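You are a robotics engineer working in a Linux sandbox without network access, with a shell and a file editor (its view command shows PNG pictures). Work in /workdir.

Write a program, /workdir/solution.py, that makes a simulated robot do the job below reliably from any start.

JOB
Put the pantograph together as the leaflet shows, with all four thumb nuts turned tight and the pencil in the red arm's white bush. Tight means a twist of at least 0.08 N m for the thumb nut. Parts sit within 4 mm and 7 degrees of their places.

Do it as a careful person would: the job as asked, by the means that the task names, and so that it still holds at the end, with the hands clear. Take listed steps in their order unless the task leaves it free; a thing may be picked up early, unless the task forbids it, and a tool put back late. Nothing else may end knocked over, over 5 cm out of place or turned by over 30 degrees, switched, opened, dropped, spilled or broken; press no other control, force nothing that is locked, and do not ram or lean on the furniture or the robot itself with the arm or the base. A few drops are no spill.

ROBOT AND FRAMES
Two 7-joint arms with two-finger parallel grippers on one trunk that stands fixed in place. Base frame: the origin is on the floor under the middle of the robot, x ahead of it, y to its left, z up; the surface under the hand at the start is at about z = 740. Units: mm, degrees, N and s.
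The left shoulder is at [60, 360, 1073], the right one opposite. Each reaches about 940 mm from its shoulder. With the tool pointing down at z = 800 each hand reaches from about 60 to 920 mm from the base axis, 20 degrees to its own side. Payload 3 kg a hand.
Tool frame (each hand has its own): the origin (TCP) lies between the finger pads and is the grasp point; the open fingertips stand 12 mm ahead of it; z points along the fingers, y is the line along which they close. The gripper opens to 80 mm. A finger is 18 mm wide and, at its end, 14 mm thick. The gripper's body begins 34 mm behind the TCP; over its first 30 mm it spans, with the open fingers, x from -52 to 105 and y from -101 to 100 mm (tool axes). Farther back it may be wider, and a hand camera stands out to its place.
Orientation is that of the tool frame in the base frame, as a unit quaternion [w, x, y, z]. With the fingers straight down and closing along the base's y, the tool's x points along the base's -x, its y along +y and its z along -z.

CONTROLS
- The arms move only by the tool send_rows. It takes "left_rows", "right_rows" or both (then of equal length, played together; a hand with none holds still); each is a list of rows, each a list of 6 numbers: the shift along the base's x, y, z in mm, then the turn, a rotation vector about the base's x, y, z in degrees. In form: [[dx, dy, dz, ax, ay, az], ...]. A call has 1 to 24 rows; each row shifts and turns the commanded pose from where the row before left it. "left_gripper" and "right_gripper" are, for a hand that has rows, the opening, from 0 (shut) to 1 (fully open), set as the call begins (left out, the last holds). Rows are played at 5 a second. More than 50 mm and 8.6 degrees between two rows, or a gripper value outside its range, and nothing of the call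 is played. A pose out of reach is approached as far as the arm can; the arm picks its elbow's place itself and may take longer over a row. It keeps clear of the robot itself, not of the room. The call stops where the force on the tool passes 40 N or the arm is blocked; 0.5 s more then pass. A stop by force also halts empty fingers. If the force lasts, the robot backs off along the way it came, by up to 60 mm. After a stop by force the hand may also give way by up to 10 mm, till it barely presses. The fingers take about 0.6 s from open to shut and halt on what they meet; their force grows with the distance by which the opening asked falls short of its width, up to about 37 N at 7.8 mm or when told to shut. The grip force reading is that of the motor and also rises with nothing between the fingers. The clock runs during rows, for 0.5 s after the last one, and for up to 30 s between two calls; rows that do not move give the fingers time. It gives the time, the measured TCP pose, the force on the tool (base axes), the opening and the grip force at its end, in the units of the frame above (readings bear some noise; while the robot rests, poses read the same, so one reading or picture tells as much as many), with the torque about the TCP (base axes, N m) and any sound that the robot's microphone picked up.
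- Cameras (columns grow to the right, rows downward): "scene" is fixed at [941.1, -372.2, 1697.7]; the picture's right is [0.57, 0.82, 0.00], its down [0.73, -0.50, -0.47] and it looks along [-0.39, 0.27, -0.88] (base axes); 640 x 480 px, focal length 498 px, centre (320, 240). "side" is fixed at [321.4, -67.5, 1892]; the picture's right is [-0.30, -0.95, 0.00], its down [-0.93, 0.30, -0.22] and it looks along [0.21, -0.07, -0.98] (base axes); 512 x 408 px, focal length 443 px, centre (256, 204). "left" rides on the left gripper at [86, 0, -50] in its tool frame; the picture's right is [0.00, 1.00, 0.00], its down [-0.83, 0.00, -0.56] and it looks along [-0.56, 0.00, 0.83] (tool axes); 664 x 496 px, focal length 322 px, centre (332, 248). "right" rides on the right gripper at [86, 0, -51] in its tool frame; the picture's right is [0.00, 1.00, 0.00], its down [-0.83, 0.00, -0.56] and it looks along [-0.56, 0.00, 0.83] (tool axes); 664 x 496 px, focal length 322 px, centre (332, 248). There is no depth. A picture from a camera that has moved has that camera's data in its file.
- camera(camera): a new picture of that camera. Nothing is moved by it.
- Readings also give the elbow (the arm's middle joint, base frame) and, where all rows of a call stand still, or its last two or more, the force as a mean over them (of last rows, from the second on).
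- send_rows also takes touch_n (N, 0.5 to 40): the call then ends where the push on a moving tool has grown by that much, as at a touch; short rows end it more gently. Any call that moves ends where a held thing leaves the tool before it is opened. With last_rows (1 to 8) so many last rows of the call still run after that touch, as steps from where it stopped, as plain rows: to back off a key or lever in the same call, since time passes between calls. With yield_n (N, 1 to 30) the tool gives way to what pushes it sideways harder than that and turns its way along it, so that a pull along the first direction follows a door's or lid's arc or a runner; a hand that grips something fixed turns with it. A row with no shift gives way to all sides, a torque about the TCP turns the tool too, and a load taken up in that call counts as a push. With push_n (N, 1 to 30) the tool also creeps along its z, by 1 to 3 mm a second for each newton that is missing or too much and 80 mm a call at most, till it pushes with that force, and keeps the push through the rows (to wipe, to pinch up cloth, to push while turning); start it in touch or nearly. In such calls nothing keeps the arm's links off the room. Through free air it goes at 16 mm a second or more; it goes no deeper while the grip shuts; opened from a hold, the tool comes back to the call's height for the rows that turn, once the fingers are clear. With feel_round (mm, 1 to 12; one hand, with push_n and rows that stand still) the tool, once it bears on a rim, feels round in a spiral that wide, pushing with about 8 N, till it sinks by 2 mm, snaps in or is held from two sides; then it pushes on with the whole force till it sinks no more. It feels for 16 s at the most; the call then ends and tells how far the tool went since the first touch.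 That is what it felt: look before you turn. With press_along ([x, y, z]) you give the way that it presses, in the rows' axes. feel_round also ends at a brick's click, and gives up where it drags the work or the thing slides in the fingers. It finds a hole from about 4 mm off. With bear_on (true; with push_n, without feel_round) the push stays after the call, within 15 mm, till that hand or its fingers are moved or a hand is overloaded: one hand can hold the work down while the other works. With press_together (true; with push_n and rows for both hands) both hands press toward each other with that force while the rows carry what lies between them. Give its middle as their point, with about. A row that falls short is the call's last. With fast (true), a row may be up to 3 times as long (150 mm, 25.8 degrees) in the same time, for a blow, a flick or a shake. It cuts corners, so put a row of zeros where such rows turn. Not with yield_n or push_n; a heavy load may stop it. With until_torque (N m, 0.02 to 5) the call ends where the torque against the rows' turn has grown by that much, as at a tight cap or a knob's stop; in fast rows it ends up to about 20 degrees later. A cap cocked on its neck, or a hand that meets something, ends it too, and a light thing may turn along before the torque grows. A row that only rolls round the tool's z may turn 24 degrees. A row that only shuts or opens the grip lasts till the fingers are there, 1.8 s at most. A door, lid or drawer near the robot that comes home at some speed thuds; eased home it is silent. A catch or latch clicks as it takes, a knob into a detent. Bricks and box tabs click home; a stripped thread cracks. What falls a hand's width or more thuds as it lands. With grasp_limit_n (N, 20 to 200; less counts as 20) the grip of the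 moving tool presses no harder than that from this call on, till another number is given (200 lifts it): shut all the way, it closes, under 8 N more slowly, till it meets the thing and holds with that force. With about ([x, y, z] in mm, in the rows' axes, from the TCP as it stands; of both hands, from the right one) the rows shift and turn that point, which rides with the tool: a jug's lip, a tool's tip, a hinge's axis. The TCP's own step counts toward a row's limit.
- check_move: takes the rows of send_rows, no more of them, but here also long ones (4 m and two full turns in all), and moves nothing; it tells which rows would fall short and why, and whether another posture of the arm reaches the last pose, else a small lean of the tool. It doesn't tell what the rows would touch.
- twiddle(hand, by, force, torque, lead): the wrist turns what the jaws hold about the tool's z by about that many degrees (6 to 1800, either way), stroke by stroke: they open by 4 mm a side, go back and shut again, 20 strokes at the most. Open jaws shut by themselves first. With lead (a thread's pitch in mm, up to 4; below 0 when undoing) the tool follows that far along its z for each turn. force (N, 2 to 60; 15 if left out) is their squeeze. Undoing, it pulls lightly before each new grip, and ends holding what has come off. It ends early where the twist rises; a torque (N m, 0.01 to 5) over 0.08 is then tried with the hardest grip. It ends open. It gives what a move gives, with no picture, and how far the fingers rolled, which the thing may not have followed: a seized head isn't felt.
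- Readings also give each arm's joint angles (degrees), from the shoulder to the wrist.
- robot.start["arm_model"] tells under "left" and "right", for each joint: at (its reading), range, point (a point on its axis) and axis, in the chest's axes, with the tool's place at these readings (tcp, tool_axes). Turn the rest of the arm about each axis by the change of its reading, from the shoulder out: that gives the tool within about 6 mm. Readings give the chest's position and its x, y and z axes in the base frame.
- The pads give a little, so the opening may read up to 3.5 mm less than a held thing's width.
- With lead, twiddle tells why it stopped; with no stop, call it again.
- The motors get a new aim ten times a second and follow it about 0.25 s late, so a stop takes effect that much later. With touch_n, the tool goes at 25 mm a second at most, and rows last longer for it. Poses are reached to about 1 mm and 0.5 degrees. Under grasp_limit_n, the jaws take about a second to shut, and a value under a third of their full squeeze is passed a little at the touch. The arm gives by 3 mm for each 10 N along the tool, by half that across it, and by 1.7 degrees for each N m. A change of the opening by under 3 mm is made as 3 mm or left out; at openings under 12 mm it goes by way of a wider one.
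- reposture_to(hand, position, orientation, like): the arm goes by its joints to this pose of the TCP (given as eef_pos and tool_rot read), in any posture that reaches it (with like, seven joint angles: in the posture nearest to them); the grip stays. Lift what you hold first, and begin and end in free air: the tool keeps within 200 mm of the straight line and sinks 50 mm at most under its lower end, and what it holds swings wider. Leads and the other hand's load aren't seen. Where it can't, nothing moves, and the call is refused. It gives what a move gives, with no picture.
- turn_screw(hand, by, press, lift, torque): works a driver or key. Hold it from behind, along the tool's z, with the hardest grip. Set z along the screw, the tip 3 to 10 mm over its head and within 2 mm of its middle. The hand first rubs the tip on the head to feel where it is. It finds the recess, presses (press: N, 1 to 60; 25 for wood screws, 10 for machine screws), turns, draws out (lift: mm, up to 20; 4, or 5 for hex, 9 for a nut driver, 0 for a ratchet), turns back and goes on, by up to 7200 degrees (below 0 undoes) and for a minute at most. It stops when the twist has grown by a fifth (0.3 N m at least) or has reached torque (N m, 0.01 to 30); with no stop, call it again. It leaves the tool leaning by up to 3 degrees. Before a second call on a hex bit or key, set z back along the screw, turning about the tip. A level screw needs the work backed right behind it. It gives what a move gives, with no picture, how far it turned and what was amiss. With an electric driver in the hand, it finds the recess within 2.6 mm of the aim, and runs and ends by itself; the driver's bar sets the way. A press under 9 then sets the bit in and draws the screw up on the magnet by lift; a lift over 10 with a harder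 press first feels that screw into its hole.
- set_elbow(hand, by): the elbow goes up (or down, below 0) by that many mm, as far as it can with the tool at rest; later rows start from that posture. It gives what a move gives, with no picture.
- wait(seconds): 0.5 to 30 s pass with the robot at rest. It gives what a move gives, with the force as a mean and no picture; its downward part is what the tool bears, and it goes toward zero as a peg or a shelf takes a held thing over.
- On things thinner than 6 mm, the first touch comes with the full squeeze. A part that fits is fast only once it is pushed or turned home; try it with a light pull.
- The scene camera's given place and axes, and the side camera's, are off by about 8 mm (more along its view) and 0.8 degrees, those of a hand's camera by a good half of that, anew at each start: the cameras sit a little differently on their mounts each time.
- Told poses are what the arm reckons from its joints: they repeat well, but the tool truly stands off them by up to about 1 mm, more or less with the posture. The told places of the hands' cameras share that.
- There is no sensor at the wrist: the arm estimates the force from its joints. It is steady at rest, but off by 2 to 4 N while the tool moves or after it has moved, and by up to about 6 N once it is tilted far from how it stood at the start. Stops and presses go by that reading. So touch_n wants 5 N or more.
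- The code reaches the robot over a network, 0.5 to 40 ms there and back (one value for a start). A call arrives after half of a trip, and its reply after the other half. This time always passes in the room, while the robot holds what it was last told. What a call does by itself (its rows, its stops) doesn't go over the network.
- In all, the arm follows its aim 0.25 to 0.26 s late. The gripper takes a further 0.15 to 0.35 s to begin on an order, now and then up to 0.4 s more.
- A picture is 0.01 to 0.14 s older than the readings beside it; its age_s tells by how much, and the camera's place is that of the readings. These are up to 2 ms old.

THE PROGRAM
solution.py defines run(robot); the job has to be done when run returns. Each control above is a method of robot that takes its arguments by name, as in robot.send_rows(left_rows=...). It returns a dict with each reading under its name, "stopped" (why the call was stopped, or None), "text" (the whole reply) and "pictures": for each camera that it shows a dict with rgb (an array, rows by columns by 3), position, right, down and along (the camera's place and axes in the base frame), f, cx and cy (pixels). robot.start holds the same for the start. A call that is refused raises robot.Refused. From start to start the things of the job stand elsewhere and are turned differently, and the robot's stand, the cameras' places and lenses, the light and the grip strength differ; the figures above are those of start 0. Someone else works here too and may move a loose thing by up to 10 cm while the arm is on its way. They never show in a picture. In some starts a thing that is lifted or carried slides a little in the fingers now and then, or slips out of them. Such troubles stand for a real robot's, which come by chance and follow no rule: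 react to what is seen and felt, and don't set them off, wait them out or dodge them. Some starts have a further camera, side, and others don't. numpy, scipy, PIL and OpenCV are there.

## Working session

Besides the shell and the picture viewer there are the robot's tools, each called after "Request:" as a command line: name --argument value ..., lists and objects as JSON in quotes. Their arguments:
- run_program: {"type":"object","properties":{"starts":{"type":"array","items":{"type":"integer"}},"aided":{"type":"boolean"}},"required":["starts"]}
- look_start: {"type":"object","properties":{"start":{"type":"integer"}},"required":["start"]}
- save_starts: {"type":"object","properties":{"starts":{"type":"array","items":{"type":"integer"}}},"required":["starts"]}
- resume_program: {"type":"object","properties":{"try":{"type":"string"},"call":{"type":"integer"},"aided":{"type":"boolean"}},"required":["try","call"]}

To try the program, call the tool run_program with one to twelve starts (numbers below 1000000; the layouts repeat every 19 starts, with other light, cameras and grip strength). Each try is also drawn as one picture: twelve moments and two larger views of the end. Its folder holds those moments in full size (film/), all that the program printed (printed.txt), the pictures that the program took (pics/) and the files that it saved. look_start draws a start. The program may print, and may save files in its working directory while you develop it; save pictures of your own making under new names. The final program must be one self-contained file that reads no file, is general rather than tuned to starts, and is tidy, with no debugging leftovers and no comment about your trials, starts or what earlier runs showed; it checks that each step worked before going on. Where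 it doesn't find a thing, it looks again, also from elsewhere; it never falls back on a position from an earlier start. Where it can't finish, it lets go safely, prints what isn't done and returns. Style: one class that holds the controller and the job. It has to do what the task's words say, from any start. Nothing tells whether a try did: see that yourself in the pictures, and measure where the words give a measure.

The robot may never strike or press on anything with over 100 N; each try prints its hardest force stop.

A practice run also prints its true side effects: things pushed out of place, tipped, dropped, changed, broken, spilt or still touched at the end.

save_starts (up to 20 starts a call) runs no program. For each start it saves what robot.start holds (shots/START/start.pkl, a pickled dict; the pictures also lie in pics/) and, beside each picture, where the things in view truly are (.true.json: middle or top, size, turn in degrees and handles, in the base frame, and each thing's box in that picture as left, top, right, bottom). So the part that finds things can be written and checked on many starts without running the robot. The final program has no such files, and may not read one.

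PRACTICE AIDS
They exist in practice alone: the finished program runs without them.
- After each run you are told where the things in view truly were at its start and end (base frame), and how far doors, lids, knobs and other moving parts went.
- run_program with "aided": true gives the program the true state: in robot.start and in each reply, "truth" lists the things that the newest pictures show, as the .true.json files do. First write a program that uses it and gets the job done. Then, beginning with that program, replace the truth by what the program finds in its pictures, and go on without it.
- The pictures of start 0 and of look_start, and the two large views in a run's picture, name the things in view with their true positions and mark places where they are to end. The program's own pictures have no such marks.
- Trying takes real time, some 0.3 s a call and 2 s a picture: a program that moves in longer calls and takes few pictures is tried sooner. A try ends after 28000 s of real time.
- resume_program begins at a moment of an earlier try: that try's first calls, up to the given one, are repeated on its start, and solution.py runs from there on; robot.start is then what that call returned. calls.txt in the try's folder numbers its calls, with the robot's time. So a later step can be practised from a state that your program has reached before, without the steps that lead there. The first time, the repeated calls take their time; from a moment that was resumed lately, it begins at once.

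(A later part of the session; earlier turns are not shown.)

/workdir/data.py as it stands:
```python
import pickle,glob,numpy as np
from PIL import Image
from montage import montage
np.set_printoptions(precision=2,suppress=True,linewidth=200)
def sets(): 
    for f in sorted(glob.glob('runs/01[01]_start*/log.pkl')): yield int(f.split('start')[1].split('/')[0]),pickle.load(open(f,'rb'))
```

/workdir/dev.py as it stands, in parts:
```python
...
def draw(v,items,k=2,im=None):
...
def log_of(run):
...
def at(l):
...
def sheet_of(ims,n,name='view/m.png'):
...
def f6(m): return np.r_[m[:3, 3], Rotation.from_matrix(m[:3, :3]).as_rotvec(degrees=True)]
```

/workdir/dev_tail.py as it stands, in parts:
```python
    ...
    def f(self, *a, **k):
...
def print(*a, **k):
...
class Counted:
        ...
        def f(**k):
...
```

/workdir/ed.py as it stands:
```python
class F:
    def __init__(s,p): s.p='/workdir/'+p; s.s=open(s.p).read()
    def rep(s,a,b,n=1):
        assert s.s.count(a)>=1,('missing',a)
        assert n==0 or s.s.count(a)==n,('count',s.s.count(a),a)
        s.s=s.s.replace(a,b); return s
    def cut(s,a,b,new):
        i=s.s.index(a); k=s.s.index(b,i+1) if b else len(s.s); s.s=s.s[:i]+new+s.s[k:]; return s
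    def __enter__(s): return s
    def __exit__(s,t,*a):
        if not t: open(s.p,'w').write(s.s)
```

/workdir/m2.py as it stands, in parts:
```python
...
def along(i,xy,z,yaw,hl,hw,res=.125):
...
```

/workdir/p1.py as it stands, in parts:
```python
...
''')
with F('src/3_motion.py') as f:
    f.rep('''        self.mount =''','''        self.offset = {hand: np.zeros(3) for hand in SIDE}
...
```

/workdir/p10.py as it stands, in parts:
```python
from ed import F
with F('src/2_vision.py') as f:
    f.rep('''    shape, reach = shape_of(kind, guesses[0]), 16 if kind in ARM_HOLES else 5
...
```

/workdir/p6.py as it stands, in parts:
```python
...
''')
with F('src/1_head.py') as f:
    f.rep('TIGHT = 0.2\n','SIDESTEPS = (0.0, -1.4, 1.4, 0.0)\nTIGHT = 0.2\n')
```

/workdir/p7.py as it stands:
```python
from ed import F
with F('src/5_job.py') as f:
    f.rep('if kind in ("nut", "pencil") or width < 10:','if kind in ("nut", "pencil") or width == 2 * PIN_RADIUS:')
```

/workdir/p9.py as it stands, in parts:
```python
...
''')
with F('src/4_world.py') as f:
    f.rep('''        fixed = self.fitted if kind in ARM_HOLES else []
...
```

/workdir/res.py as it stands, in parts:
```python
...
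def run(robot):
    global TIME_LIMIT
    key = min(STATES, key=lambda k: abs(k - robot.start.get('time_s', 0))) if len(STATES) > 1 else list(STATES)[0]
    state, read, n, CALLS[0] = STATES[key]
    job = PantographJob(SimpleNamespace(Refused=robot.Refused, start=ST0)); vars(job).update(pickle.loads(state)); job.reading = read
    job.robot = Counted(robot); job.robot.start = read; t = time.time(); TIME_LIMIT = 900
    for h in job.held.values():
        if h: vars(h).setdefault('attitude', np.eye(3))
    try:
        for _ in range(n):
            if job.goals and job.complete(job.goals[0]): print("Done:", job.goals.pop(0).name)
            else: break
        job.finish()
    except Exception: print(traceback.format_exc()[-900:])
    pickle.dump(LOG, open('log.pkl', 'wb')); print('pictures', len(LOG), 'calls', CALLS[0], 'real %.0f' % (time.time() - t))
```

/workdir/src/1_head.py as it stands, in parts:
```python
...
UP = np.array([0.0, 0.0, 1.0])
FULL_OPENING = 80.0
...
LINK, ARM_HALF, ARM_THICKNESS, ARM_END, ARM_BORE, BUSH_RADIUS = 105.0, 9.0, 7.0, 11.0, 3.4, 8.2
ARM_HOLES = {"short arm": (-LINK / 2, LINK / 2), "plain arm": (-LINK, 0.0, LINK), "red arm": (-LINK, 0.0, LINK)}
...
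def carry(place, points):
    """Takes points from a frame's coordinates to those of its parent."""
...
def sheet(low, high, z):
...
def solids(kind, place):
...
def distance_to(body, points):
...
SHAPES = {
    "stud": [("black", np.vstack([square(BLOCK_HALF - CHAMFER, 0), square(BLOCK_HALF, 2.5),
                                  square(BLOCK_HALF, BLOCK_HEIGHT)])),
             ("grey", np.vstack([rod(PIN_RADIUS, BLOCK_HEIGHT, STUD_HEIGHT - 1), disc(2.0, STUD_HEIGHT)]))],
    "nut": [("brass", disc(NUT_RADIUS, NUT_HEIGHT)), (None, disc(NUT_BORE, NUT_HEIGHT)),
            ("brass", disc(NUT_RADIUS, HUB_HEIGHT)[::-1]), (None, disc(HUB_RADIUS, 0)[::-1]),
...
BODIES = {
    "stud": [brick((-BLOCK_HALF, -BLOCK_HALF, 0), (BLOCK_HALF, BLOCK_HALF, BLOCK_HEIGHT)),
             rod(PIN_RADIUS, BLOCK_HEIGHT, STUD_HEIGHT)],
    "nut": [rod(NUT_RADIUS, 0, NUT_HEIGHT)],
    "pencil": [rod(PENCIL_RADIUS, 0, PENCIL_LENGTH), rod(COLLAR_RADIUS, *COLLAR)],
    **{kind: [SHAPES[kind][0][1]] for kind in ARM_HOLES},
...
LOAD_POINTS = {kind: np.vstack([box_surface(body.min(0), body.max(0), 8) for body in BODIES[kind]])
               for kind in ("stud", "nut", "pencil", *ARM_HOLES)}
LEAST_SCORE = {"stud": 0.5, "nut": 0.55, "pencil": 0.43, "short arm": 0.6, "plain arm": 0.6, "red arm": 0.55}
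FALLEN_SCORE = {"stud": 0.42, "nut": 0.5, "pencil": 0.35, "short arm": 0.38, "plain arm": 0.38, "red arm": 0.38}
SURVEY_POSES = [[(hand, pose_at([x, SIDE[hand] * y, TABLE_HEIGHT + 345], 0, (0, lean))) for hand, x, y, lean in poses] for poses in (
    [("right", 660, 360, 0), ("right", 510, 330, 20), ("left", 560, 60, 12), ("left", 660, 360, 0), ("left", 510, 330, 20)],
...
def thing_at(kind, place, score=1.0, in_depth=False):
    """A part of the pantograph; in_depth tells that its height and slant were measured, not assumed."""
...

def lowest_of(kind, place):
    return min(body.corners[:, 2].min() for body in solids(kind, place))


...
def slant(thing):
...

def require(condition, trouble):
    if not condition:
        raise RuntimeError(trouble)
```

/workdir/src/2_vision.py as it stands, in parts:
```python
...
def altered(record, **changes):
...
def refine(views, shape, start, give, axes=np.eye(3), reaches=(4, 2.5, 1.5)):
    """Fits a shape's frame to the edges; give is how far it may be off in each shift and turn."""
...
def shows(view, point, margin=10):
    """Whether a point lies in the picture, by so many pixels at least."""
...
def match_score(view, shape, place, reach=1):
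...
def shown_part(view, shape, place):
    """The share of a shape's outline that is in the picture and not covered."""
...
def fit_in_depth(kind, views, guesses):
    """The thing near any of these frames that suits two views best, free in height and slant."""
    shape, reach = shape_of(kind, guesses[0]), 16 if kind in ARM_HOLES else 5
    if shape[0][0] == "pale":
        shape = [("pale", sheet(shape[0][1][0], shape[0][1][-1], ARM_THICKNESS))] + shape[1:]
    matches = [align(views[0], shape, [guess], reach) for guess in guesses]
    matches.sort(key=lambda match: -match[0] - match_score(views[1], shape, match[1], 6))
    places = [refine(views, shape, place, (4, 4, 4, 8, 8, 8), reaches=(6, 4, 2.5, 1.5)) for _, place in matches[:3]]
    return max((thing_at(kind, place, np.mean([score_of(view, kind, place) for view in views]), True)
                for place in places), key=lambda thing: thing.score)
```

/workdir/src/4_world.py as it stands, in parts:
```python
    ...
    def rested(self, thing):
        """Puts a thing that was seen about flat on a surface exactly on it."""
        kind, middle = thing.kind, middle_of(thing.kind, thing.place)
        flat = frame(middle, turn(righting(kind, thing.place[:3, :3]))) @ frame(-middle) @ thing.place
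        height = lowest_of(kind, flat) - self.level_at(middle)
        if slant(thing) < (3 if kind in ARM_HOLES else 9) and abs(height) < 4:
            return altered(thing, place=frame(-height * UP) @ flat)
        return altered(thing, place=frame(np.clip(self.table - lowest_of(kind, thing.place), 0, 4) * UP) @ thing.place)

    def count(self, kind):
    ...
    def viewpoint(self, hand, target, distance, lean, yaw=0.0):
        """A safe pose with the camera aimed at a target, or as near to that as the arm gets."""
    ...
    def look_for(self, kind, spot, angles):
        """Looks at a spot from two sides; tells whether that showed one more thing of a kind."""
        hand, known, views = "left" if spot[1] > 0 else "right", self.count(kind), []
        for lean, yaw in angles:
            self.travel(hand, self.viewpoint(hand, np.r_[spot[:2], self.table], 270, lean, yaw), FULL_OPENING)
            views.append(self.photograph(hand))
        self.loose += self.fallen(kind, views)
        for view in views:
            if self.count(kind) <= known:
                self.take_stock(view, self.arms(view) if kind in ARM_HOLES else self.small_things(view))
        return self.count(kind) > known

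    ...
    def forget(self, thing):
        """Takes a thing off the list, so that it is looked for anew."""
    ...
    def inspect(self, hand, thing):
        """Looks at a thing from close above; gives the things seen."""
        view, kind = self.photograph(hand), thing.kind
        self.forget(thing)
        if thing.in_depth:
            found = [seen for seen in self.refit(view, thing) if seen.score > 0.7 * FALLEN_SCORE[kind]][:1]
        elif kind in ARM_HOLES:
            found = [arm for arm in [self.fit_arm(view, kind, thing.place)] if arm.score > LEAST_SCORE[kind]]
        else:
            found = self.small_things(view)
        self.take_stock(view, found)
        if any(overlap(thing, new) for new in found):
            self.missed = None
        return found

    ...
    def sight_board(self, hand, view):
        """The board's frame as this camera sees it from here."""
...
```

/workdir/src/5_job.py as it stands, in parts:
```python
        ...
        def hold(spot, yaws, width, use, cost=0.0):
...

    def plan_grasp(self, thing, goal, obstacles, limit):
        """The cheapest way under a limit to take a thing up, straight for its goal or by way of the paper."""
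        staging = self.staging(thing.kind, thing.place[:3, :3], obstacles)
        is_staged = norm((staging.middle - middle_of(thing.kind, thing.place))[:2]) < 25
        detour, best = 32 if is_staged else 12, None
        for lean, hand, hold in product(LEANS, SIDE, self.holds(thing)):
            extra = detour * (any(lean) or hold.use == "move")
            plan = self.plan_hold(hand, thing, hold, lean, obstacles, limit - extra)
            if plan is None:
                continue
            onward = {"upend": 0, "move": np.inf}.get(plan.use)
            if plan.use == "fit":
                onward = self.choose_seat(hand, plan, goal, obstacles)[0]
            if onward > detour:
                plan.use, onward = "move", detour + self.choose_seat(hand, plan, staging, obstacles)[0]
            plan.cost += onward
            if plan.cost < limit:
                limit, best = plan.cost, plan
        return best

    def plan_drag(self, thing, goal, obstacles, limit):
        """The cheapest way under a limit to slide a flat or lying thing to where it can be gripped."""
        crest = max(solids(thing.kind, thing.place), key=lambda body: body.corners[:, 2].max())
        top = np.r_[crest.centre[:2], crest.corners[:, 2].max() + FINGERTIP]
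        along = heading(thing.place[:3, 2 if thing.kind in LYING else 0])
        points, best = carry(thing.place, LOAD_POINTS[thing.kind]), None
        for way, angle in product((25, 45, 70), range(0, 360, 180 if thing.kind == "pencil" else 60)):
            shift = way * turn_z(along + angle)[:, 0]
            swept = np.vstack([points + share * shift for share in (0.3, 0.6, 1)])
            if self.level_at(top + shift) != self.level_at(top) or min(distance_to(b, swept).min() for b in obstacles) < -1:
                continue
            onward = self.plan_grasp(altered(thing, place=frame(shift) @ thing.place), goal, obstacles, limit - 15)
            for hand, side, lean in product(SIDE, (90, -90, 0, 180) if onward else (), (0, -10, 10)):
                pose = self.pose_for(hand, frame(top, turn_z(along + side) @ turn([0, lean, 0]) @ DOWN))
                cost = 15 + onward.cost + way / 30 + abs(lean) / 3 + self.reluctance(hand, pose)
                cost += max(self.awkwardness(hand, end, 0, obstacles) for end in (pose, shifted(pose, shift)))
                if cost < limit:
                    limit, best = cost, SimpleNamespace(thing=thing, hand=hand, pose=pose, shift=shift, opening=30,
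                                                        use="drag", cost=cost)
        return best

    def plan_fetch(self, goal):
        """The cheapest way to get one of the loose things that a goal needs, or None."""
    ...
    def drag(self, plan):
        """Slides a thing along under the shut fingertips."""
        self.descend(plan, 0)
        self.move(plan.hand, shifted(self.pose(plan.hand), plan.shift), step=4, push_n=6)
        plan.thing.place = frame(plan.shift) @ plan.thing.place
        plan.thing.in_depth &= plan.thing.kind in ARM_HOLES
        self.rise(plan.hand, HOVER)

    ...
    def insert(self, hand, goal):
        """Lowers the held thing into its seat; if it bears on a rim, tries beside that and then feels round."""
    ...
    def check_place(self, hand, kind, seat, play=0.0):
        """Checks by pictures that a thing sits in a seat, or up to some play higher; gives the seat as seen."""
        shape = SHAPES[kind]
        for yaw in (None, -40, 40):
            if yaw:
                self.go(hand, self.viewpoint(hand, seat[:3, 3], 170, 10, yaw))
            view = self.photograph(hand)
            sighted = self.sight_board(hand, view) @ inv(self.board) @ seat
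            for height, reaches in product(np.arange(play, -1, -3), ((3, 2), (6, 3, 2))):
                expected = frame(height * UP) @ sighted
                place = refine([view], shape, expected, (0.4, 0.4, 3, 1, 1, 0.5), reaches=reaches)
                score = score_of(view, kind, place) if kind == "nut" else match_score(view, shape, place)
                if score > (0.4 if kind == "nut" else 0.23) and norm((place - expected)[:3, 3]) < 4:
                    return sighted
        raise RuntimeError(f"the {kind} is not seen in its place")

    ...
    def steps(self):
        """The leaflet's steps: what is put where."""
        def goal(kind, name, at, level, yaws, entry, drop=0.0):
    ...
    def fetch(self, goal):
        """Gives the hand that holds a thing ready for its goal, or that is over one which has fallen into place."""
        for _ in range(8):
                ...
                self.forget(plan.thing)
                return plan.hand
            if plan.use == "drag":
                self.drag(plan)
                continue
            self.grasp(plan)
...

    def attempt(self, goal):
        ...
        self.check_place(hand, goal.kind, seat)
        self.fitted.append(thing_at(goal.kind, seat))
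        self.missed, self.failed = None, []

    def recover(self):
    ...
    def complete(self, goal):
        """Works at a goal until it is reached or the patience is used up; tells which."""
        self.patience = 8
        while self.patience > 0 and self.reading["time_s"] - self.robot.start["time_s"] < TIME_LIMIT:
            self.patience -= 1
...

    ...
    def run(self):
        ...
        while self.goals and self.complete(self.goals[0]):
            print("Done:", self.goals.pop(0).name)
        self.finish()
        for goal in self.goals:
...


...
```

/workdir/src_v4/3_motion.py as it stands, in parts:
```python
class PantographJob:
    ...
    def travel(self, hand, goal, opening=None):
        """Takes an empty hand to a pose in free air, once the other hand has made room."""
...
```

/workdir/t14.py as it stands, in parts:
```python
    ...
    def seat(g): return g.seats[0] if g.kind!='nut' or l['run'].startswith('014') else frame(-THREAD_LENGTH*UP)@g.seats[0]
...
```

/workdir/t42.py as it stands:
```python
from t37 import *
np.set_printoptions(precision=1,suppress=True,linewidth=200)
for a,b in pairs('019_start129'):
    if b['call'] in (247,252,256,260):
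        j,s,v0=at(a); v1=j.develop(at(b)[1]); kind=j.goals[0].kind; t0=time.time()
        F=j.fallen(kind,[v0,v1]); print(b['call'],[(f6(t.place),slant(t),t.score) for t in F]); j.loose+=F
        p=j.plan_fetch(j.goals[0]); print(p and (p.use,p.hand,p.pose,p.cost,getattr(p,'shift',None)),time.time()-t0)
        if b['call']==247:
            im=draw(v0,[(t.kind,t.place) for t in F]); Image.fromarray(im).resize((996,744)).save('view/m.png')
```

View /workdir/view/m.png

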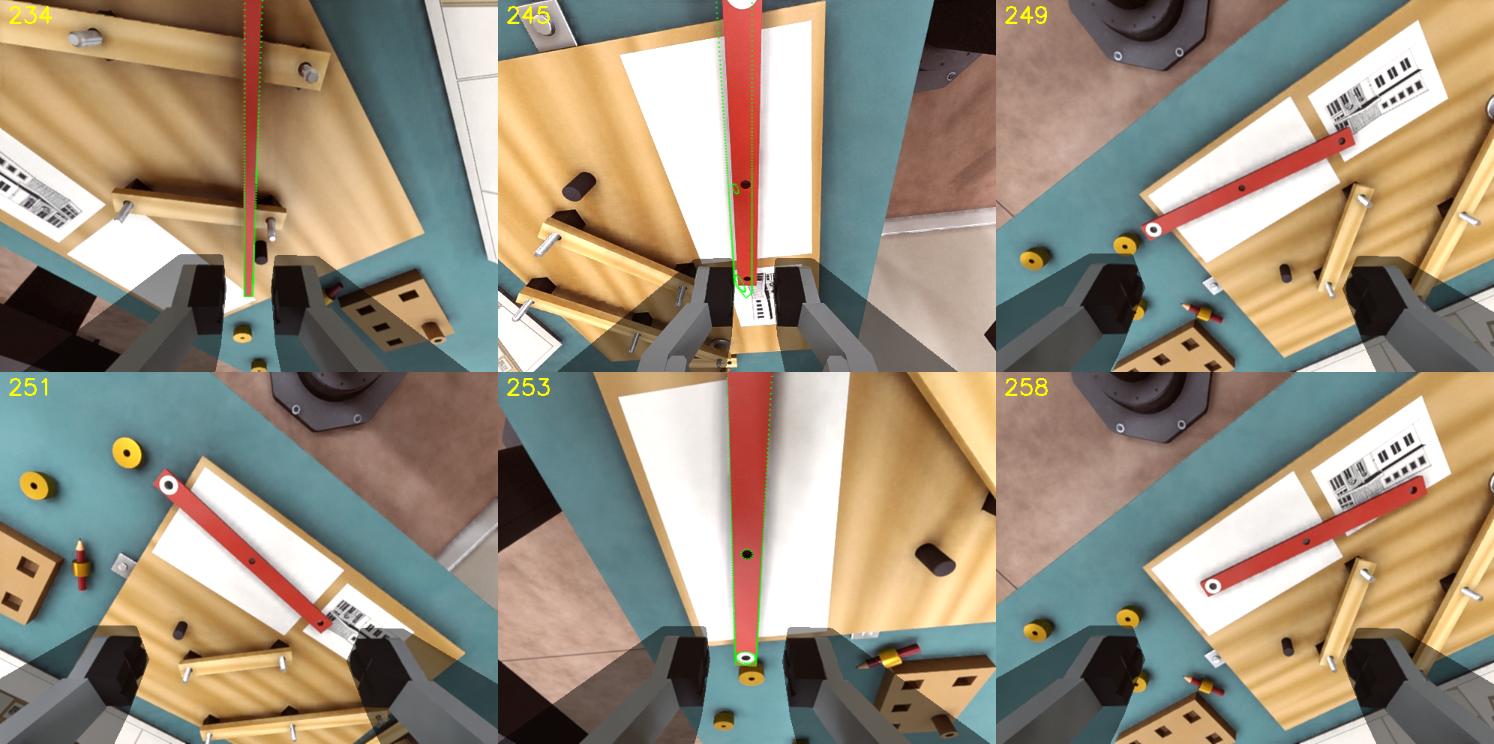

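```bash
cd /workdir && cat > p11.py <<'EOF'
from ed import F
with F('src/3_motion.py') as f:
    f.rep('''        self.missed = None
''','''        self.missed, self.took_fallen = None, False
''')
with F('src/4_world.py') as f:
    f.rep('''        if slant(thing) < (3 if kind in ARM_HOLES else 9) and abs(height) < 4:
''','''        is_level = slant(thing) < 12 and abs(thing.place[2, 0]) < 0.05 if kind in ARM_HOLES else slant(thing) < 9
        if is_level and abs(height) < 4:
''')
with F('src/5_job.py') as f:
    f.rep('''    def plan_grasp(self, thing, goal, obstacles, limit):
''','''    def is_covered(self, thing):
        """Whether a thing reaches under a fitted arm, so that lifting it might take that along."""
        points = np.vstack([carry(thing.place, LOAD_POINTS[thing.kind]) + height * UP for height in (10, 16, 22)])
        return any(distance_to(solids(other.kind, other.place)[0], points).min() < 1
                   for other in self.fitted if other.kind in ARM_HOLES)

    def plan_grasp(self, thing, goal, obstacles, limit):
''')
    f.rep('''        detour, best = 32 if is_staged else 12, None
''','''        detour, risk, best = 32 if is_staged else 12, 50 * self.is_covered(thing), None
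''')
    f.rep('''            extra = detour * (any(lean) or hold.use == "move")
''','''            extra = risk + detour * (any(lean) or hold.use == "move")
''')
    f.rep('''            plan.cost += onward
''','''            plan.cost += risk + onward
''')
    f.rep('''                return plan.hand
            if plan.use == "drag":
''','''                return plan.hand
            self.took_fallen |= plan.thing.in_depth
            if plan.use == "drag":
''')
    f.rep('''        self.fitted.append(thing_at(goal.kind, seat))
        self.missed, self.failed = None, []
''','''        self.fitted.append(altered(thing_at(goal.kind, seat), goal=goal))
        self.missed, self.failed = None, []

    def review(self):
        """Puts any arm that is no longer on its studs back among the goals."""
        for arm in [thing for thing in self.fitted[-2::-1] if thing.kind in ARM_HOLES]:
            middle = arm.place[:3, 3]
            hand = nearer_hand(middle)
            try:
                self.travel(hand, self.viewpoint(hand, middle, 220, 10), FULL_OPENING)
                self.check_place(hand, arm.kind, arm.place)
            except self.troubles as trouble:
                print(f"{arm.goal.name}: {trouble}")
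                self.fitted, self.missed = [other for other in self.fitted if other is not arm], middle
                self.goals.insert(0, arm.goal)
''')
    f.rep('''        self.patience = 8
''','''        self.patience, self.took_fallen = 8, False
''')
    f.rep('''            print("Done:", self.goals.pop(0).name)
''','''            goal = self.goals.pop(0)
            print("Done:", goal.name)
            if self.took_fallen and goal.kind in ARM_HOLES:
                self.review()
''')
with F('src/4_world.py') as f:
    f.rep('''"left" if spot[1] > 0 else "right", self.count(kind), []''','''nearer_hand(spot), self.count(kind), []''')
with F('src/1_head.py') as f:
    f.rep('''def require(condition, trouble):''','''def nearer_hand(point):
    return "left" if point[1] > 0 else "right"


def require(condition, trouble):''')
EOF
python p11.py && python - <<'EOF'
s=open('/workdir/mkres.py').read()
s=s.replace('''        for _ in range(n):
            if job.goals and job.complete(job.goals[0]): print("Done:", job.goals.pop(0).name)
            else: break
''','''        for t_, g_ in zip(job.fitted, job.steps()): vars(t_).setdefault('goal', g_)
        for _ in range(abs(n)):
            if job.goals and job.complete(job.goals[0]):
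                g = job.goals.pop(0); print("Done:", g.name)
                if (job.took_fallen or n < 0) and g.kind in ARM_HOLES: job.review()
            else: break
''')
open('/workdir/mkres.py','w').write(s)
EOF
python mkres.py 022_start129:306:2 && ./build.sh fast res.py && python t42.py
```

```text
022_start129 306 792.1 ['approach', 'inspect', 'photograph', 'keep']
1792 solution.py
247 [(array([531.8,  24.7, 753.3,   0. ,   0. , 134.3]), np.float64(9.419563447471615e-17), np.float64(0.6890698730945587))]
('drag', 'right', array([531.8,  24.7, 772.3,   0. ,  -0. ,  44.3]), np.float64(31.54268276026455), array([ -6.8, -24.1,   0. ])) 15.277788162231445
252 [(array([531.9,  24.3, 753.3,  -0. ,  -0. , 134.1]), np.float64(9.59208965907161e-18), np.float64(0.6651188790798187))]
('drag', 'right', array([531.9,  24.3, 772.3,   0. ,  -0. ,  44.1]), np.float64(31.502615806075696), array([ -6.8, -24. ,   0. ])) 15.620308876037598
256 [(array([531.3,  24.3, 753.3,  -0. ,  -0. , 134.3]), np.float64(3.540392419113082e-16), np.float64(0.6746076703071594))]
('drag', 'right', array([531.3,  24.3, 772.3,   0. ,  -0. ,  44.3]), np.float64(31.4192591667798), array([ -6.8, -24.1,   0. ])) 15.365529775619507
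260 [(array([531.8,  24.2, 753.3,  -0. ,  -0. , 134.2]), np.float64(2.8650839183100477e-16), np.float64(0.6744222104549408))]
('drag', 'right', array([531.8,  24.2, 772.3,   0. ,  -0. ,  44.2]), np.float64(31.52096709901569), array([-24.2,  -6.1,   0. ])) 14.857332944869995
```

```bash
cd /workdir && cat > t43.py <<'EOF'
from dev import *
np.set_printoptions(precision=1,suppress=True,linewidth=200)
L=log_of('022_start129')
for l in L:
    if l['why'][-3]=='inspect':
        j,s,v=at(l); j.photograph=lambda h:v
        old=[t for t in j.loose if t.kind=='short arm'][0]
        F=j.inspect(s.hand,old); print(l['call'],f6(old.place),[(f6(t.place),round(slant(t),1),round(t.score,2),j.is_covered(t)) for t in F])
        t0=time.time(); p=j.plan_fetch(j.goals[0]); print('  ',p and (p.use,p.hand,p.pose,p.cost,getattr(p,'shift',None)),time.time()-t0)
EOF
python t43.py
```

```text
274 [532.   24.6 753.3   0.   -0.  134.2] [(array([532.1,  24.7, 752.6,   0.4,   0.3, 134.4]), np.float64(0.4), 0.67, False)]
   None 2.8444652557373047
282 [531.7  24.5 753.3  -0.   -0.  134.1] [(array([532. ,  24.5, 752.7,   0.5,   0.1, 134.6]), np.float64(0.4), 0.69, False)]
   None 2.861541271209717
290 [531.4  24.1 753.3  -0.   -0.  134.2] [(array([532. ,  24.8, 752.6,   0.3,   0.5, 134.3]), np.float64(0.5), 0.71, False)]
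   ('drag', 'right', array([532. ,  24.8, 771.7,   0. ,  -0. ,  44.3]), np.float64(38.8999317637822), array([-43.6, -11.1,   0. ])) 2.4792561531066895
297 [519.8 -18.5 752.6   0.3   0.5 134.3] []
   None 1.0013580322265625e-05
306 [524.1  -6.3 753.3  -0.   -0.  134.8] [(array([524. ,  -6.4, 752.8,   0.3,  -0. , 134.7]), np.float64(0.2), 0.82, True)]
   ('drag', 'left', array([524.1,  -6.4, 772.1,   0. ,  -0. , -45.3]), np.float64(33.05830667789263), array([-17.6,  17.8,   0. ])) 2.0663411617279053
```

```bash
cd /workdir && python - <<'EOF'
from ed import F
with F('src/5_job.py') as f:
    f.rep('''        points, best = carry(thing.place, LOAD_POINTS[thing.kind]), None
''','''        points, best = carry(thing.place, LOAD_POINTS[thing.kind]) + 2 * UP, None
''')
EOF
python t43.py; ./build.sh fast res.py
```

```text
274 [532.   24.6 753.3   0.   -0.  134.2] [(array([532.1,  24.7, 752.6,   0.4,   0.3, 134.4]), np.float64(0.4), 0.67, False)]
   ('drag', 'right', array([532.1,  24.7, 771.9,   0. ,  -0. ,  44.4]), np.float64(36.80637396562243), array([-24.2,  -6.2,   0. ])) 4.905346870422363
282 [531.7  24.5 753.3  -0.   -0.  134.1] [(array([532. ,  24.5, 752.7,   0.5,   0.1, 134.6]), np.float64(0.4), 0.69, False)]
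   ('drag', 'right', array([532. ,  24.5, 772.1,   0. ,  -0. ,  44.6]), np.float64(36.761235503867944), array([-24.2,  -6.3,   0. ])) 4.6847825050354
290 [531.4  24.1 753.3  -0.   -0.  134.2] [(array([532. ,  24.8, 752.6,   0.3,   0.5, 134.3]), np.float64(0.5), 0.71, False)]
   ('drag', 'right', array([532. ,  24.8, 771.7,   0. ,  -0. ,  44.3]), np.float64(35.59887958611464), array([ -6.8, -24.1,   0. ])) 4.796786546707153
297 [519.8 -18.5 752.6   0.3   0.5 134.3] []
   None 9.5367431640625e-06
306 [524.1  -6.3 753.3  -0.   -0.  134.8] [(array([524. ,  -6.4, 752.8,   0.3,  -0. , 134.7]), np.float64(0.2), 0.82, True)]
   ('drag', 'left', array([524.1,  -6.4, 772.1,   0. ,  -0. , -45.3]), np.float64(33.05830667789263), array([-17.6,  17.8,   0. ])) 1.9480957984924316
1792 solution.py
```

Request:
resume_program --try "022_start129" --call 306

```text
start 129: the program ran to its end; ended at 990 s after 117 calls; force stops 1, the hardest at 40 N; side effects: none; picture: runs/023_start129/film.png
truly, at the start (base frame, mm): joint stud middle [403.0, -239.0, 763.0], turned 85.0 degrees; joint stud middle [463.0, -261.0, 763.0], turned -161.0 degrees; joint stud middle [482.0, -494.0, 763.0], turned -21.0 degrees; joint stud middle [530.0, -242.0, 763.0], turned -107.0 degrees; long plain arm middle [631.0, 331.0, 758.0], turned -24.0 degrees; short arm middle [613.0, 290.0, 758.0], turned -24.0 degrees; short arm middle [578.0, 210.0, 758.0], turned -24.0 degrees; long red arm middle [595.0, 250.0, 758.0], turned -24.0 degrees; weighted pencil middle [330.0, -283.0, 748.0], turned 0.0 degrees; thumb nut middle [324.0, -413.0, 747.0], turned 108.0 degrees; thumb nut middle [353.0, -353.0, 747.0], turned 135.0 degrees; thumb nut middle [735.0, -376.0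, 747.0], turned -95.0 degrees; thumb nut middle [445.0, -389.0, 747.0], turned -171.0 degrees; leaflet middle [755.0, -100.0, 873.0], turned -99.0 degrees; stud holder middle [563.0, -345.0, 756.0], turned -90.0 degrees
truly, at the end (base frame, mm): joint stud middle [537.0, -95.0, 768.0], turned 90.0 degrees; joint stud middle [610.0, -20.0, 768.0], turned 180.0 degrees; joint stud middle [537.0, 55.0, 768.0], turned 0.0 degrees; joint stud middle [463.0, -20.0, 768.0], turned -90.0 degrees; long plain arm middle [536.0, 55.0, 770.0], turned -46.0 degrees; short arm middle [500.0, 17.0, 777.0], turned -134.0 degrees; short arm middle [500.0, -58.0, 769.0], turned -45.0 degrees; long red arm middle [536.0, -96.0, 777.0], turned -134.0 degrees; weighted pencil middle [330.0, -283.0, 748.0], turned 0.0 degrees; thumb nut middle [324.0, -413.0, 747.0], turned 108.0 degrees; thumb nut middle [353.0, -353.0, 747.0], turned 135.0 degrees; thumb nut middle [735.0, -376.0, 747.0], turned -95.0 degrees; thumb nut middle [610.0, -20.0, 793.0], turned -127.0 degrees; stud holder middle [563.0, -345.0, 756.0], turned -90.0 degrees; arm rest middle [604.0, 270.0, 747.0], turned -114.0 degrees
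[356] the upper short arm: the short arm is not seen in its place
[423] pictures 19 calls 423 real 193
```

```bash
cd /workdir && grep -v "board off" runs/023_start129/log.txt | cut -c1-170;  python - <<'EOF'
from dev import *
ims=[]
L=log_of('023_start129')
print([(l['call'],l['why'][-3]) for l in L])
for l in L[:12]:
    j,s,v=at(l)
    im=draw(v,[(t.kind,t.place) for t in j.loose if t.kind=='short arm'],k=1); cv2.putText(im,'%d'%(l['call']),(10,30),0,1,(255,255,0),2); ims.append(cv2.resize(im,(400,300)))
sheet_of(ims,4)
EOF
```

```text
[308]   795s grasp short arm left [524.   -6.5 772.    0.   -0.  -45.4] drag w [-17.6  17.8   0. ] 30 cost 33.2 score 0.81 J3 0
[312]   802s lowered, left 0.4 [ 0.6 -0.1  0.   0.   0.2] F [-0.3, -1.4, 5.2] 
[316]   807s grasp short arm left [510.1   9.2 767.5   0.   -0.  -45.7] fit w 18.0 29.0 cost 16.8 score 0.31 J3 1
[318]   811s lowered, left 0.4 [-0.2 -0.4  0.   0.   0.2] F [0.4, 0.2, 3.8] 
[319]   812s closed 17.1 22.9
[322]   817s grip change [ 0.8  0.1  0.7 -0.   0.1  0.1] score 0.28 open 17.1
[328]   825s lowered, left 14.9 [ 0.3  0.3 -0.1  0.  -0.1] F [-0.5, 0.6, 1.2] stopped in row 9 (left h
[334]   832s lowered, left 14.4 [ 0.2 -0.8 -0.2 -0.   0.2] F [1.2, -0.4, 2.3] stopped in row 10 (left 
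[340]   840s lowered, left 14.0 [-0.1  0.  -0.2 -0.1  0.2] F [0.3, -0.3, 2.0] stopped in row 10 (left 
[346]   847s lowered, left 13.9 [ 0.4 -0.2 -0.2  0.1 -0.4] F [-1.0, 0.4, 3.3] stopped in row 11 (left 
[347]   858s FEEL stopped in row 3 (left hand): it sank and bears again, or is held from two sides; the commanded pose is now the measured one
[348]   860s lowered, left 6.2 [ 1.3  0.4 -0.6  0.2  0.1] F [-0.5, -0.8, 1.3] stopped in row 5 (left h
[349]   860s grip change [  0.9   0.    0.7   0.  -16.4  -0.7] score 0.33 open 17.1
[356] the upper short arm: the short arm is not seen in its place
[360]   876s FALLEN short arm [489.8  -4.7 766.3  -2.8  12.8  53.1] slant 13 score 0.68
[360]   876s LOOK short arm [498.6  18.  771.9] ((15, -35), (15, 35)) True
[363]   896s grasp short arm right [491.8  -3.6 773.6   0.   -0.   53.8] move w 18.0 29.0 cost 64.7 score 0.72 J3 21
[365]   902s lowered, left -0.3 [-0.2 -0.   0.1  0.1  0.1] F [-0.3, 0.3, 0.6] 
[366]   903s closed 17.5 22.7
[367]   905s set down right
[369]   910s lowered, left -0.3 [ 0.5 -0.4  0.  -0.1  0.1] F [-1.1, 2.0, 1.3] 
[373]   914s grasp short arm right [ 398.2 -113.5  765.8    0.    -0.    54.4] fit w 18.0 29.0 cost 12.5 score 0.89 J3 30
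[379]   921s lowered, left 0.8 [ 0.2 -1.4  0.2 -0.   0.1] F [-0.9, -0.6, -0.5] stopped in row 8 (right 
[381]   923s closed 17.5 23.0
[384]   927s grip change [-0.1 -0.6  0.  -0.1 -0.3 -0.1] score 0.60 open 17.5
[390]   936s lowered, left 2.0 [ 0.7 -0.1  0.1 -0.   0.3] F [3.1, 1.0, 0.7] stopped in row 19 (right
[393]   939s in place [ 0.  -0.5 -0.7  0.3 -0.   0.1] 0.39
[393] Done: the upper short arm
[395]   942s in place [ 0.5  0.3  0.3 -0.1 -0.4  0.5] 0.70
[397]   943s in place [ 0.6  0.2 -1.3 -0.3  0.6  0.8] 0.28
[400]   951s in place [ 0.2 -0.2 -0.8 -0.1 -0.1 -0.2] 0.29
[403]   959s grasp nut right [ 445.  -388.7  753.7    0.    -0.     0. ] fit w 24.8 35.8 cost 4.7 score 0.86 J3 2
[409]   969s lowered, left 0.6 [ 0.5 -0.2  0.2  0.  -0. ] F [-1.7, 0.1, 0.9] 
[410]   970s closed 23.9 23.3
[413]   975s grip change [ 0.  -0.6 -0.1  0.1 -0.2  0. ] score 0.68 open 23.9
[419]   982s lowered, left 2.1 [ 0.6  0.3 -0.1 -0.1 -0.1] F [-4.0, 1.3, 3.8] 
[422]   986s in place [ 0.  -0.   7.1  0.  -0.3 -0. ] 0.88
[422] Done: the thumb nut on the far stud
[423] pictures 19 calls 423 real 193
[(308, 'inspect'), (316, 'inspect'), (322, 'bring_over'), (349, 'insert'), (352, 'check_place'), (354, 'check_place'), (356, 'check_place'), (358, 'look_for'), (360, 'look_for'), (363, 'inspect'), (373, 'inspect'), (384, 'bring_over'), (393, 'check_place'), (395, 'check_place'), (397, 'check_place'), (400, 'check_place'), (403, 'inspect'), (413, 'bring_over'), (422, 'check_place')]
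```

View /workdir/view/m.png

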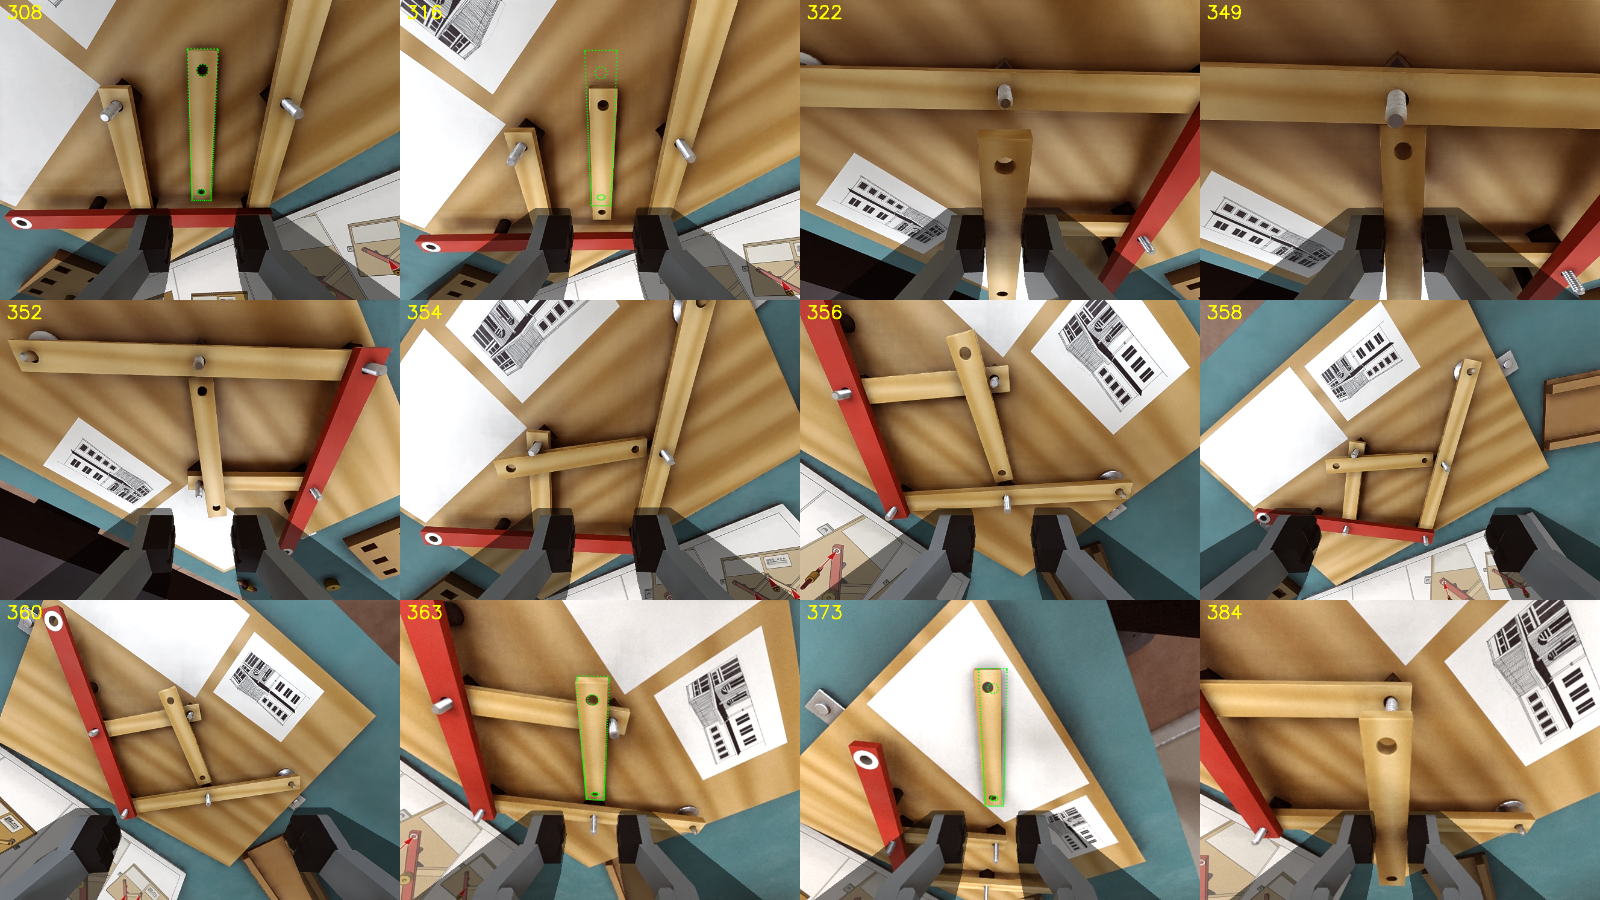

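```bash
cd /workdir && cat > t44.py <<'EOF'
from dev import *
import os
np.set_printoptions(precision=2,suppress=True,linewidth=200)
def top(kind):
    sh=SHAPES[kind]; c=sh[0][1]
    return [(sh[0][0],sheet(c[0],c[-1],7))]+sh[1:]
def best(v,shape,sighted):
    out=0
    for reaches in ((3,2),(6,3,2)):
        p=refine([v],shape,sighted,(0.4,0.4,3,1,1,0.5),reaches=reaches)
        if norm((p-sighted)[:3,3])<4: out=max(out,match_score(v,shape,p))
    return out
P=[];N=[]
for run in sorted(os.listdir('runs')):
    if run[:3] in ('018','023') and os.path.exists('runs/%s/log.pkl'%run):
        L=log_of(run); n=0
        for l in L:
            if l['why'][-3] in ('check_place','bring_over','look_for'):
                st=pickle.loads(l['state']); k=len(st['fitted'])
                if not 3<=k<=9 or (l['why'][-3]!='check_place'): continue
                j,s,v=at(l); G=j.steps(); B=j.sight_board(s.hand,v)@inv(j.board)
                for i in (4,5,7):
                    g=G[i]; seat=B@g.seats[0]
                    if shown_part(v,SHAPES[g.kind],seat)<0.6 or not shows(v,seat[:3,3]): continue
                    r=(best(v,SHAPES[g.kind],seat),best(v,top(g.kind),seat),best(v,[(None,top(g.kind)[0][1])],seat))
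                    ok=i<=k and not (run[:3]=='023' and l['call']<360 and i==7)
                    (P if ok else N).append(r+(i==k,))
P=np.array(P);N=np.array(N)
for name,A in (('pos own',P[P[:,3]>0]),('pos other',P[P[:,3]==0]),('neg',N)): print(name,len(A)); print(np.percentile(A[:,:3],[0,5,25,50,75,95,100],axis=0).T)
EOF
python t44.py; for f in runs/019*/log.txt runs/02[0-3]*/log.txt; do grep -A3 "FALLEN .* arm" $f | grep "grasp .* arm" | sed 's/.*score/score/' | cut -c6-10; done | sort | tr '\n' ' '
```

```text
pos own 37
[[0.38 0.39 0.45 0.5  0.54 0.57 0.6 ]
 [0.39 0.39 0.44 0.49 0.54 0.57 0.6 ]
 [0.78 0.78 0.83 0.87 0.9  0.92 0.93]]
pos other 160
[[0.14 0.24 0.32 0.36 0.4  0.51 0.57]
 [0.   0.18 0.26 0.31 0.37 0.43 0.51]
 [0.   0.46 0.57 0.66 0.72 0.81 0.88]]
neg 86
[[0.   0.   0.   0.   0.02 0.09 0.15]
 [0.   0.   0.   0.01 0.03 0.06 0.16]
 [0.   0.   0.   0.01 0.03 0.08 0.19]]
 0.29  0.32  0.40  0.69  0.70  0.71  0.72  0.72  0.76  0.79  0.81  0.82  0.87  0.89  0.89  0.89  0.90  0.91  0.91  0.91  0.94  0.94  0.95  0.96  1.02  1.05  1.05  1.06  1.06  1.07  1.08  1.21  1.32 
```

```bash
cd /workdir && grep -B3 -A5 "grasp .* arm.*score 0.\(29\|32\|40\)" runs/019*/log.txt | grep -v "board off\|LOOK" | cut -c6-175; for f in runs/018*/log.txt; do grep -B1 "Done: the red arm" $f | head -1 | awk '{print $NF}'; done | tr '\n' ' '
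```

```text
019_start131/log.txt-[229]   441s in place [ 0.2  0.2  0.2 -0.2  0.3  0.2] 0.73
019_start131/log.txt-[229] Done: the red arm
019_start131/log.txt:[231]   446s grasp short arm left [479.6 385.2 766.1 -10.   -0.2   1. ] move w 18.0 29.0 cost 33.1 score 0.29 J3 2
019_start131/log.txt-[237]   454s lowered, left 5.5 [ 0.5  0.4 -0.1  0.1  0. ] F [-1.1, -2.6, 1.6] stopped in row 7 (left h
019_start131/log.txt-[237] the upper short arm: the fingers met something beside the short arm
019_start131/log.txt-[242]   461s FALLEN short arm [476.4 386.1 756.2  19.7   2.7   0.6] slant 20 score 0.38

019_start131/log.txt-[269]   585s FALLEN short arm [479.  388.  748.5  18.7   2.7   0.7] slant 19 score 0.67
019_start131/log.txt:[272]   604s grasp short arm left [ 480.6  382.2  765.5  -10.    -0.2 -179. ] move w 18.0 29.0 cost 37.2 score 0.40 J3 3
019_start131/log.txt-[276]   610s lowered, left 6.0 [ 0.1  0.  -0.3  0.1 -0.4] F [-0.5, -1.3, 1.0] stopped in row 7 (left h
019_start131/log.txt-[276] the upper short arm: the fingers met something beside the short arm
019_start131/log.txt-[279]    set_elbow [-53.2, -6.2, 51.4, 145.6, -5.2, 50.8, -33.7]
019_start131/log.txt-[282]    set_elbow [-58.4, -6.2, 54.0, 144.9, 15.4, 53.2, 19.2]
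019_start131/log.txt-[283]   621s FALLEN short arm [480.1 383.  754.8 -29.6   2.3   0. ] slant 30 score 0.41
019_start131/log.txt-[285]    set_elbow [-44.8, 18.8, 40.1, 136.0, -16.1, 58.9, 8.2]
019_start131/log.txt:[286]   635s grasp short arm left [459.5 390.  770.3   0.3  28.   -0.6] move w 18.0 29.0 cost 29.3 score 0.32 J3 40
019_start131/log.txt-[288]   640s lowered, left 0.6 [ 0.7  0.2  0.2  0.2 -0.2] F [-0.3, -2.0, 1.5] 
019_start131/log.txt-[289] the upper short arm: the fingers did not close on the short arm
019_start131/log.txt-[293]    set_elbow [-43.4, -5.1, 41.3, 145.6, -7.3, 50.8, -32.4]
019_start131/log.txt-[296]    set_elbow [-49.3, -5.1, 44.9, 145.0, 13.6, 52.7, 20.2]
019_start131/log.txt-[297]   651s FALLEN short arm [480.2 386.3 752.4   5.1   2.8  -0.7] slant 6 score 0.40
019_start131/log.txt:[300]   668s grasp short arm left [ 458.2  385.6  766.8    0.    -0.  -180.6] fit w 18.0 29.0 cost 23.2 score 0.29 J3 24
019_start131/log.txt-[303]   673s lowered, left -0.1 [-0.2 -0.3  0.1 -0.  -0.4] F [-1.1, -1.0, 2.6] 
019_start131/log.txt-[304] the upper short arm: the fingers did not close on the short arm
019_start131/log.txt-[308]    set_elbow [-52.0, -5.8, 49.8, 145.4, -5.9, 50.1, -33.5]
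019_start131/log.txt-[311]    set_elbow [-52.4, -4.9, 47.6, 144.4, 13.7, 53.2, 20.0]
0.76 0.76 0.72 0.73 0.71 0.77 0.76 0.72 0.79 0.70 0.76 0.72 
```

```bash
cd /workdir && cat > p12.py <<'EOF'
from ed import F
with F('src/1_head.py') as f:
    f.rep('''FALLEN_SCORE = {"stud": 0.42, "nut": 0.5, "pencil": 0.35, "short arm": 0.38, "plain arm": 0.38, "red arm": 0.38}
''','''FALLEN_SCORE = {"stud": 0.42, "nut": 0.5, "pencil": 0.35, **dict.fromkeys(ARM_HOLES, 0.38)}
REFIT_SCORE = {"stud": 0.29, "nut": 0.35, "pencil": 0.25, **dict.fromkeys(ARM_HOLES, 0.5)}
SEATED_SCORE = {"stud": 0.23, "nut": 0.4, "pencil": 0.23, **dict.fromkeys(ARM_HOLES, 0.4)}
''')
    f.rep('''def lowest_of(kind, place):''','''def top_of(kind):
    """The upper face of an arm that lies flat."""
    corners = BODIES[kind][0]
    return sheet(corners[0], corners[-1], ARM_THICKNESS)


def lowest_of(kind, place):''')
with F('src/2_vision.py') as f:
    f.rep('''[("pale", sheet(shape[0][1][0], shape[0][1][-1], ARM_THICKNESS))]''','''[("pale", top_of(kind))]''')
with F('src/4_world.py') as f:
    f.rep('''0.7 * FALLEN_SCORE[kind]''','''REFIT_SCORE[kind]''')
with F('src/5_job.py') as f:
    f.rep('''        shape = SHAPES[kind]
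        for yaw in (None, -40, 40):''','''        shape = [(None, top_of(kind))] if SHAPES[kind][0][0] == "pale" else SHAPES[kind]
        for yaw in (None, -40, 40):''')
    f.rep('''score > (0.4 if kind == "nut" else 0.23) and''','''score > SEATED_SCORE[kind] and''')
    f.rep('''        plan.thing.in_depth &= plan.thing.kind in ARM_HOLES
''','''        plan.thing.in_depth = False
        if plan.thing.kind in ARM_HOLES:
            self.forget(plan.thing)
''')
EOF
python p12.py && cp -r src src_v5 && ./build.sh fast inj.py
```

```text
1799 solution.py
```

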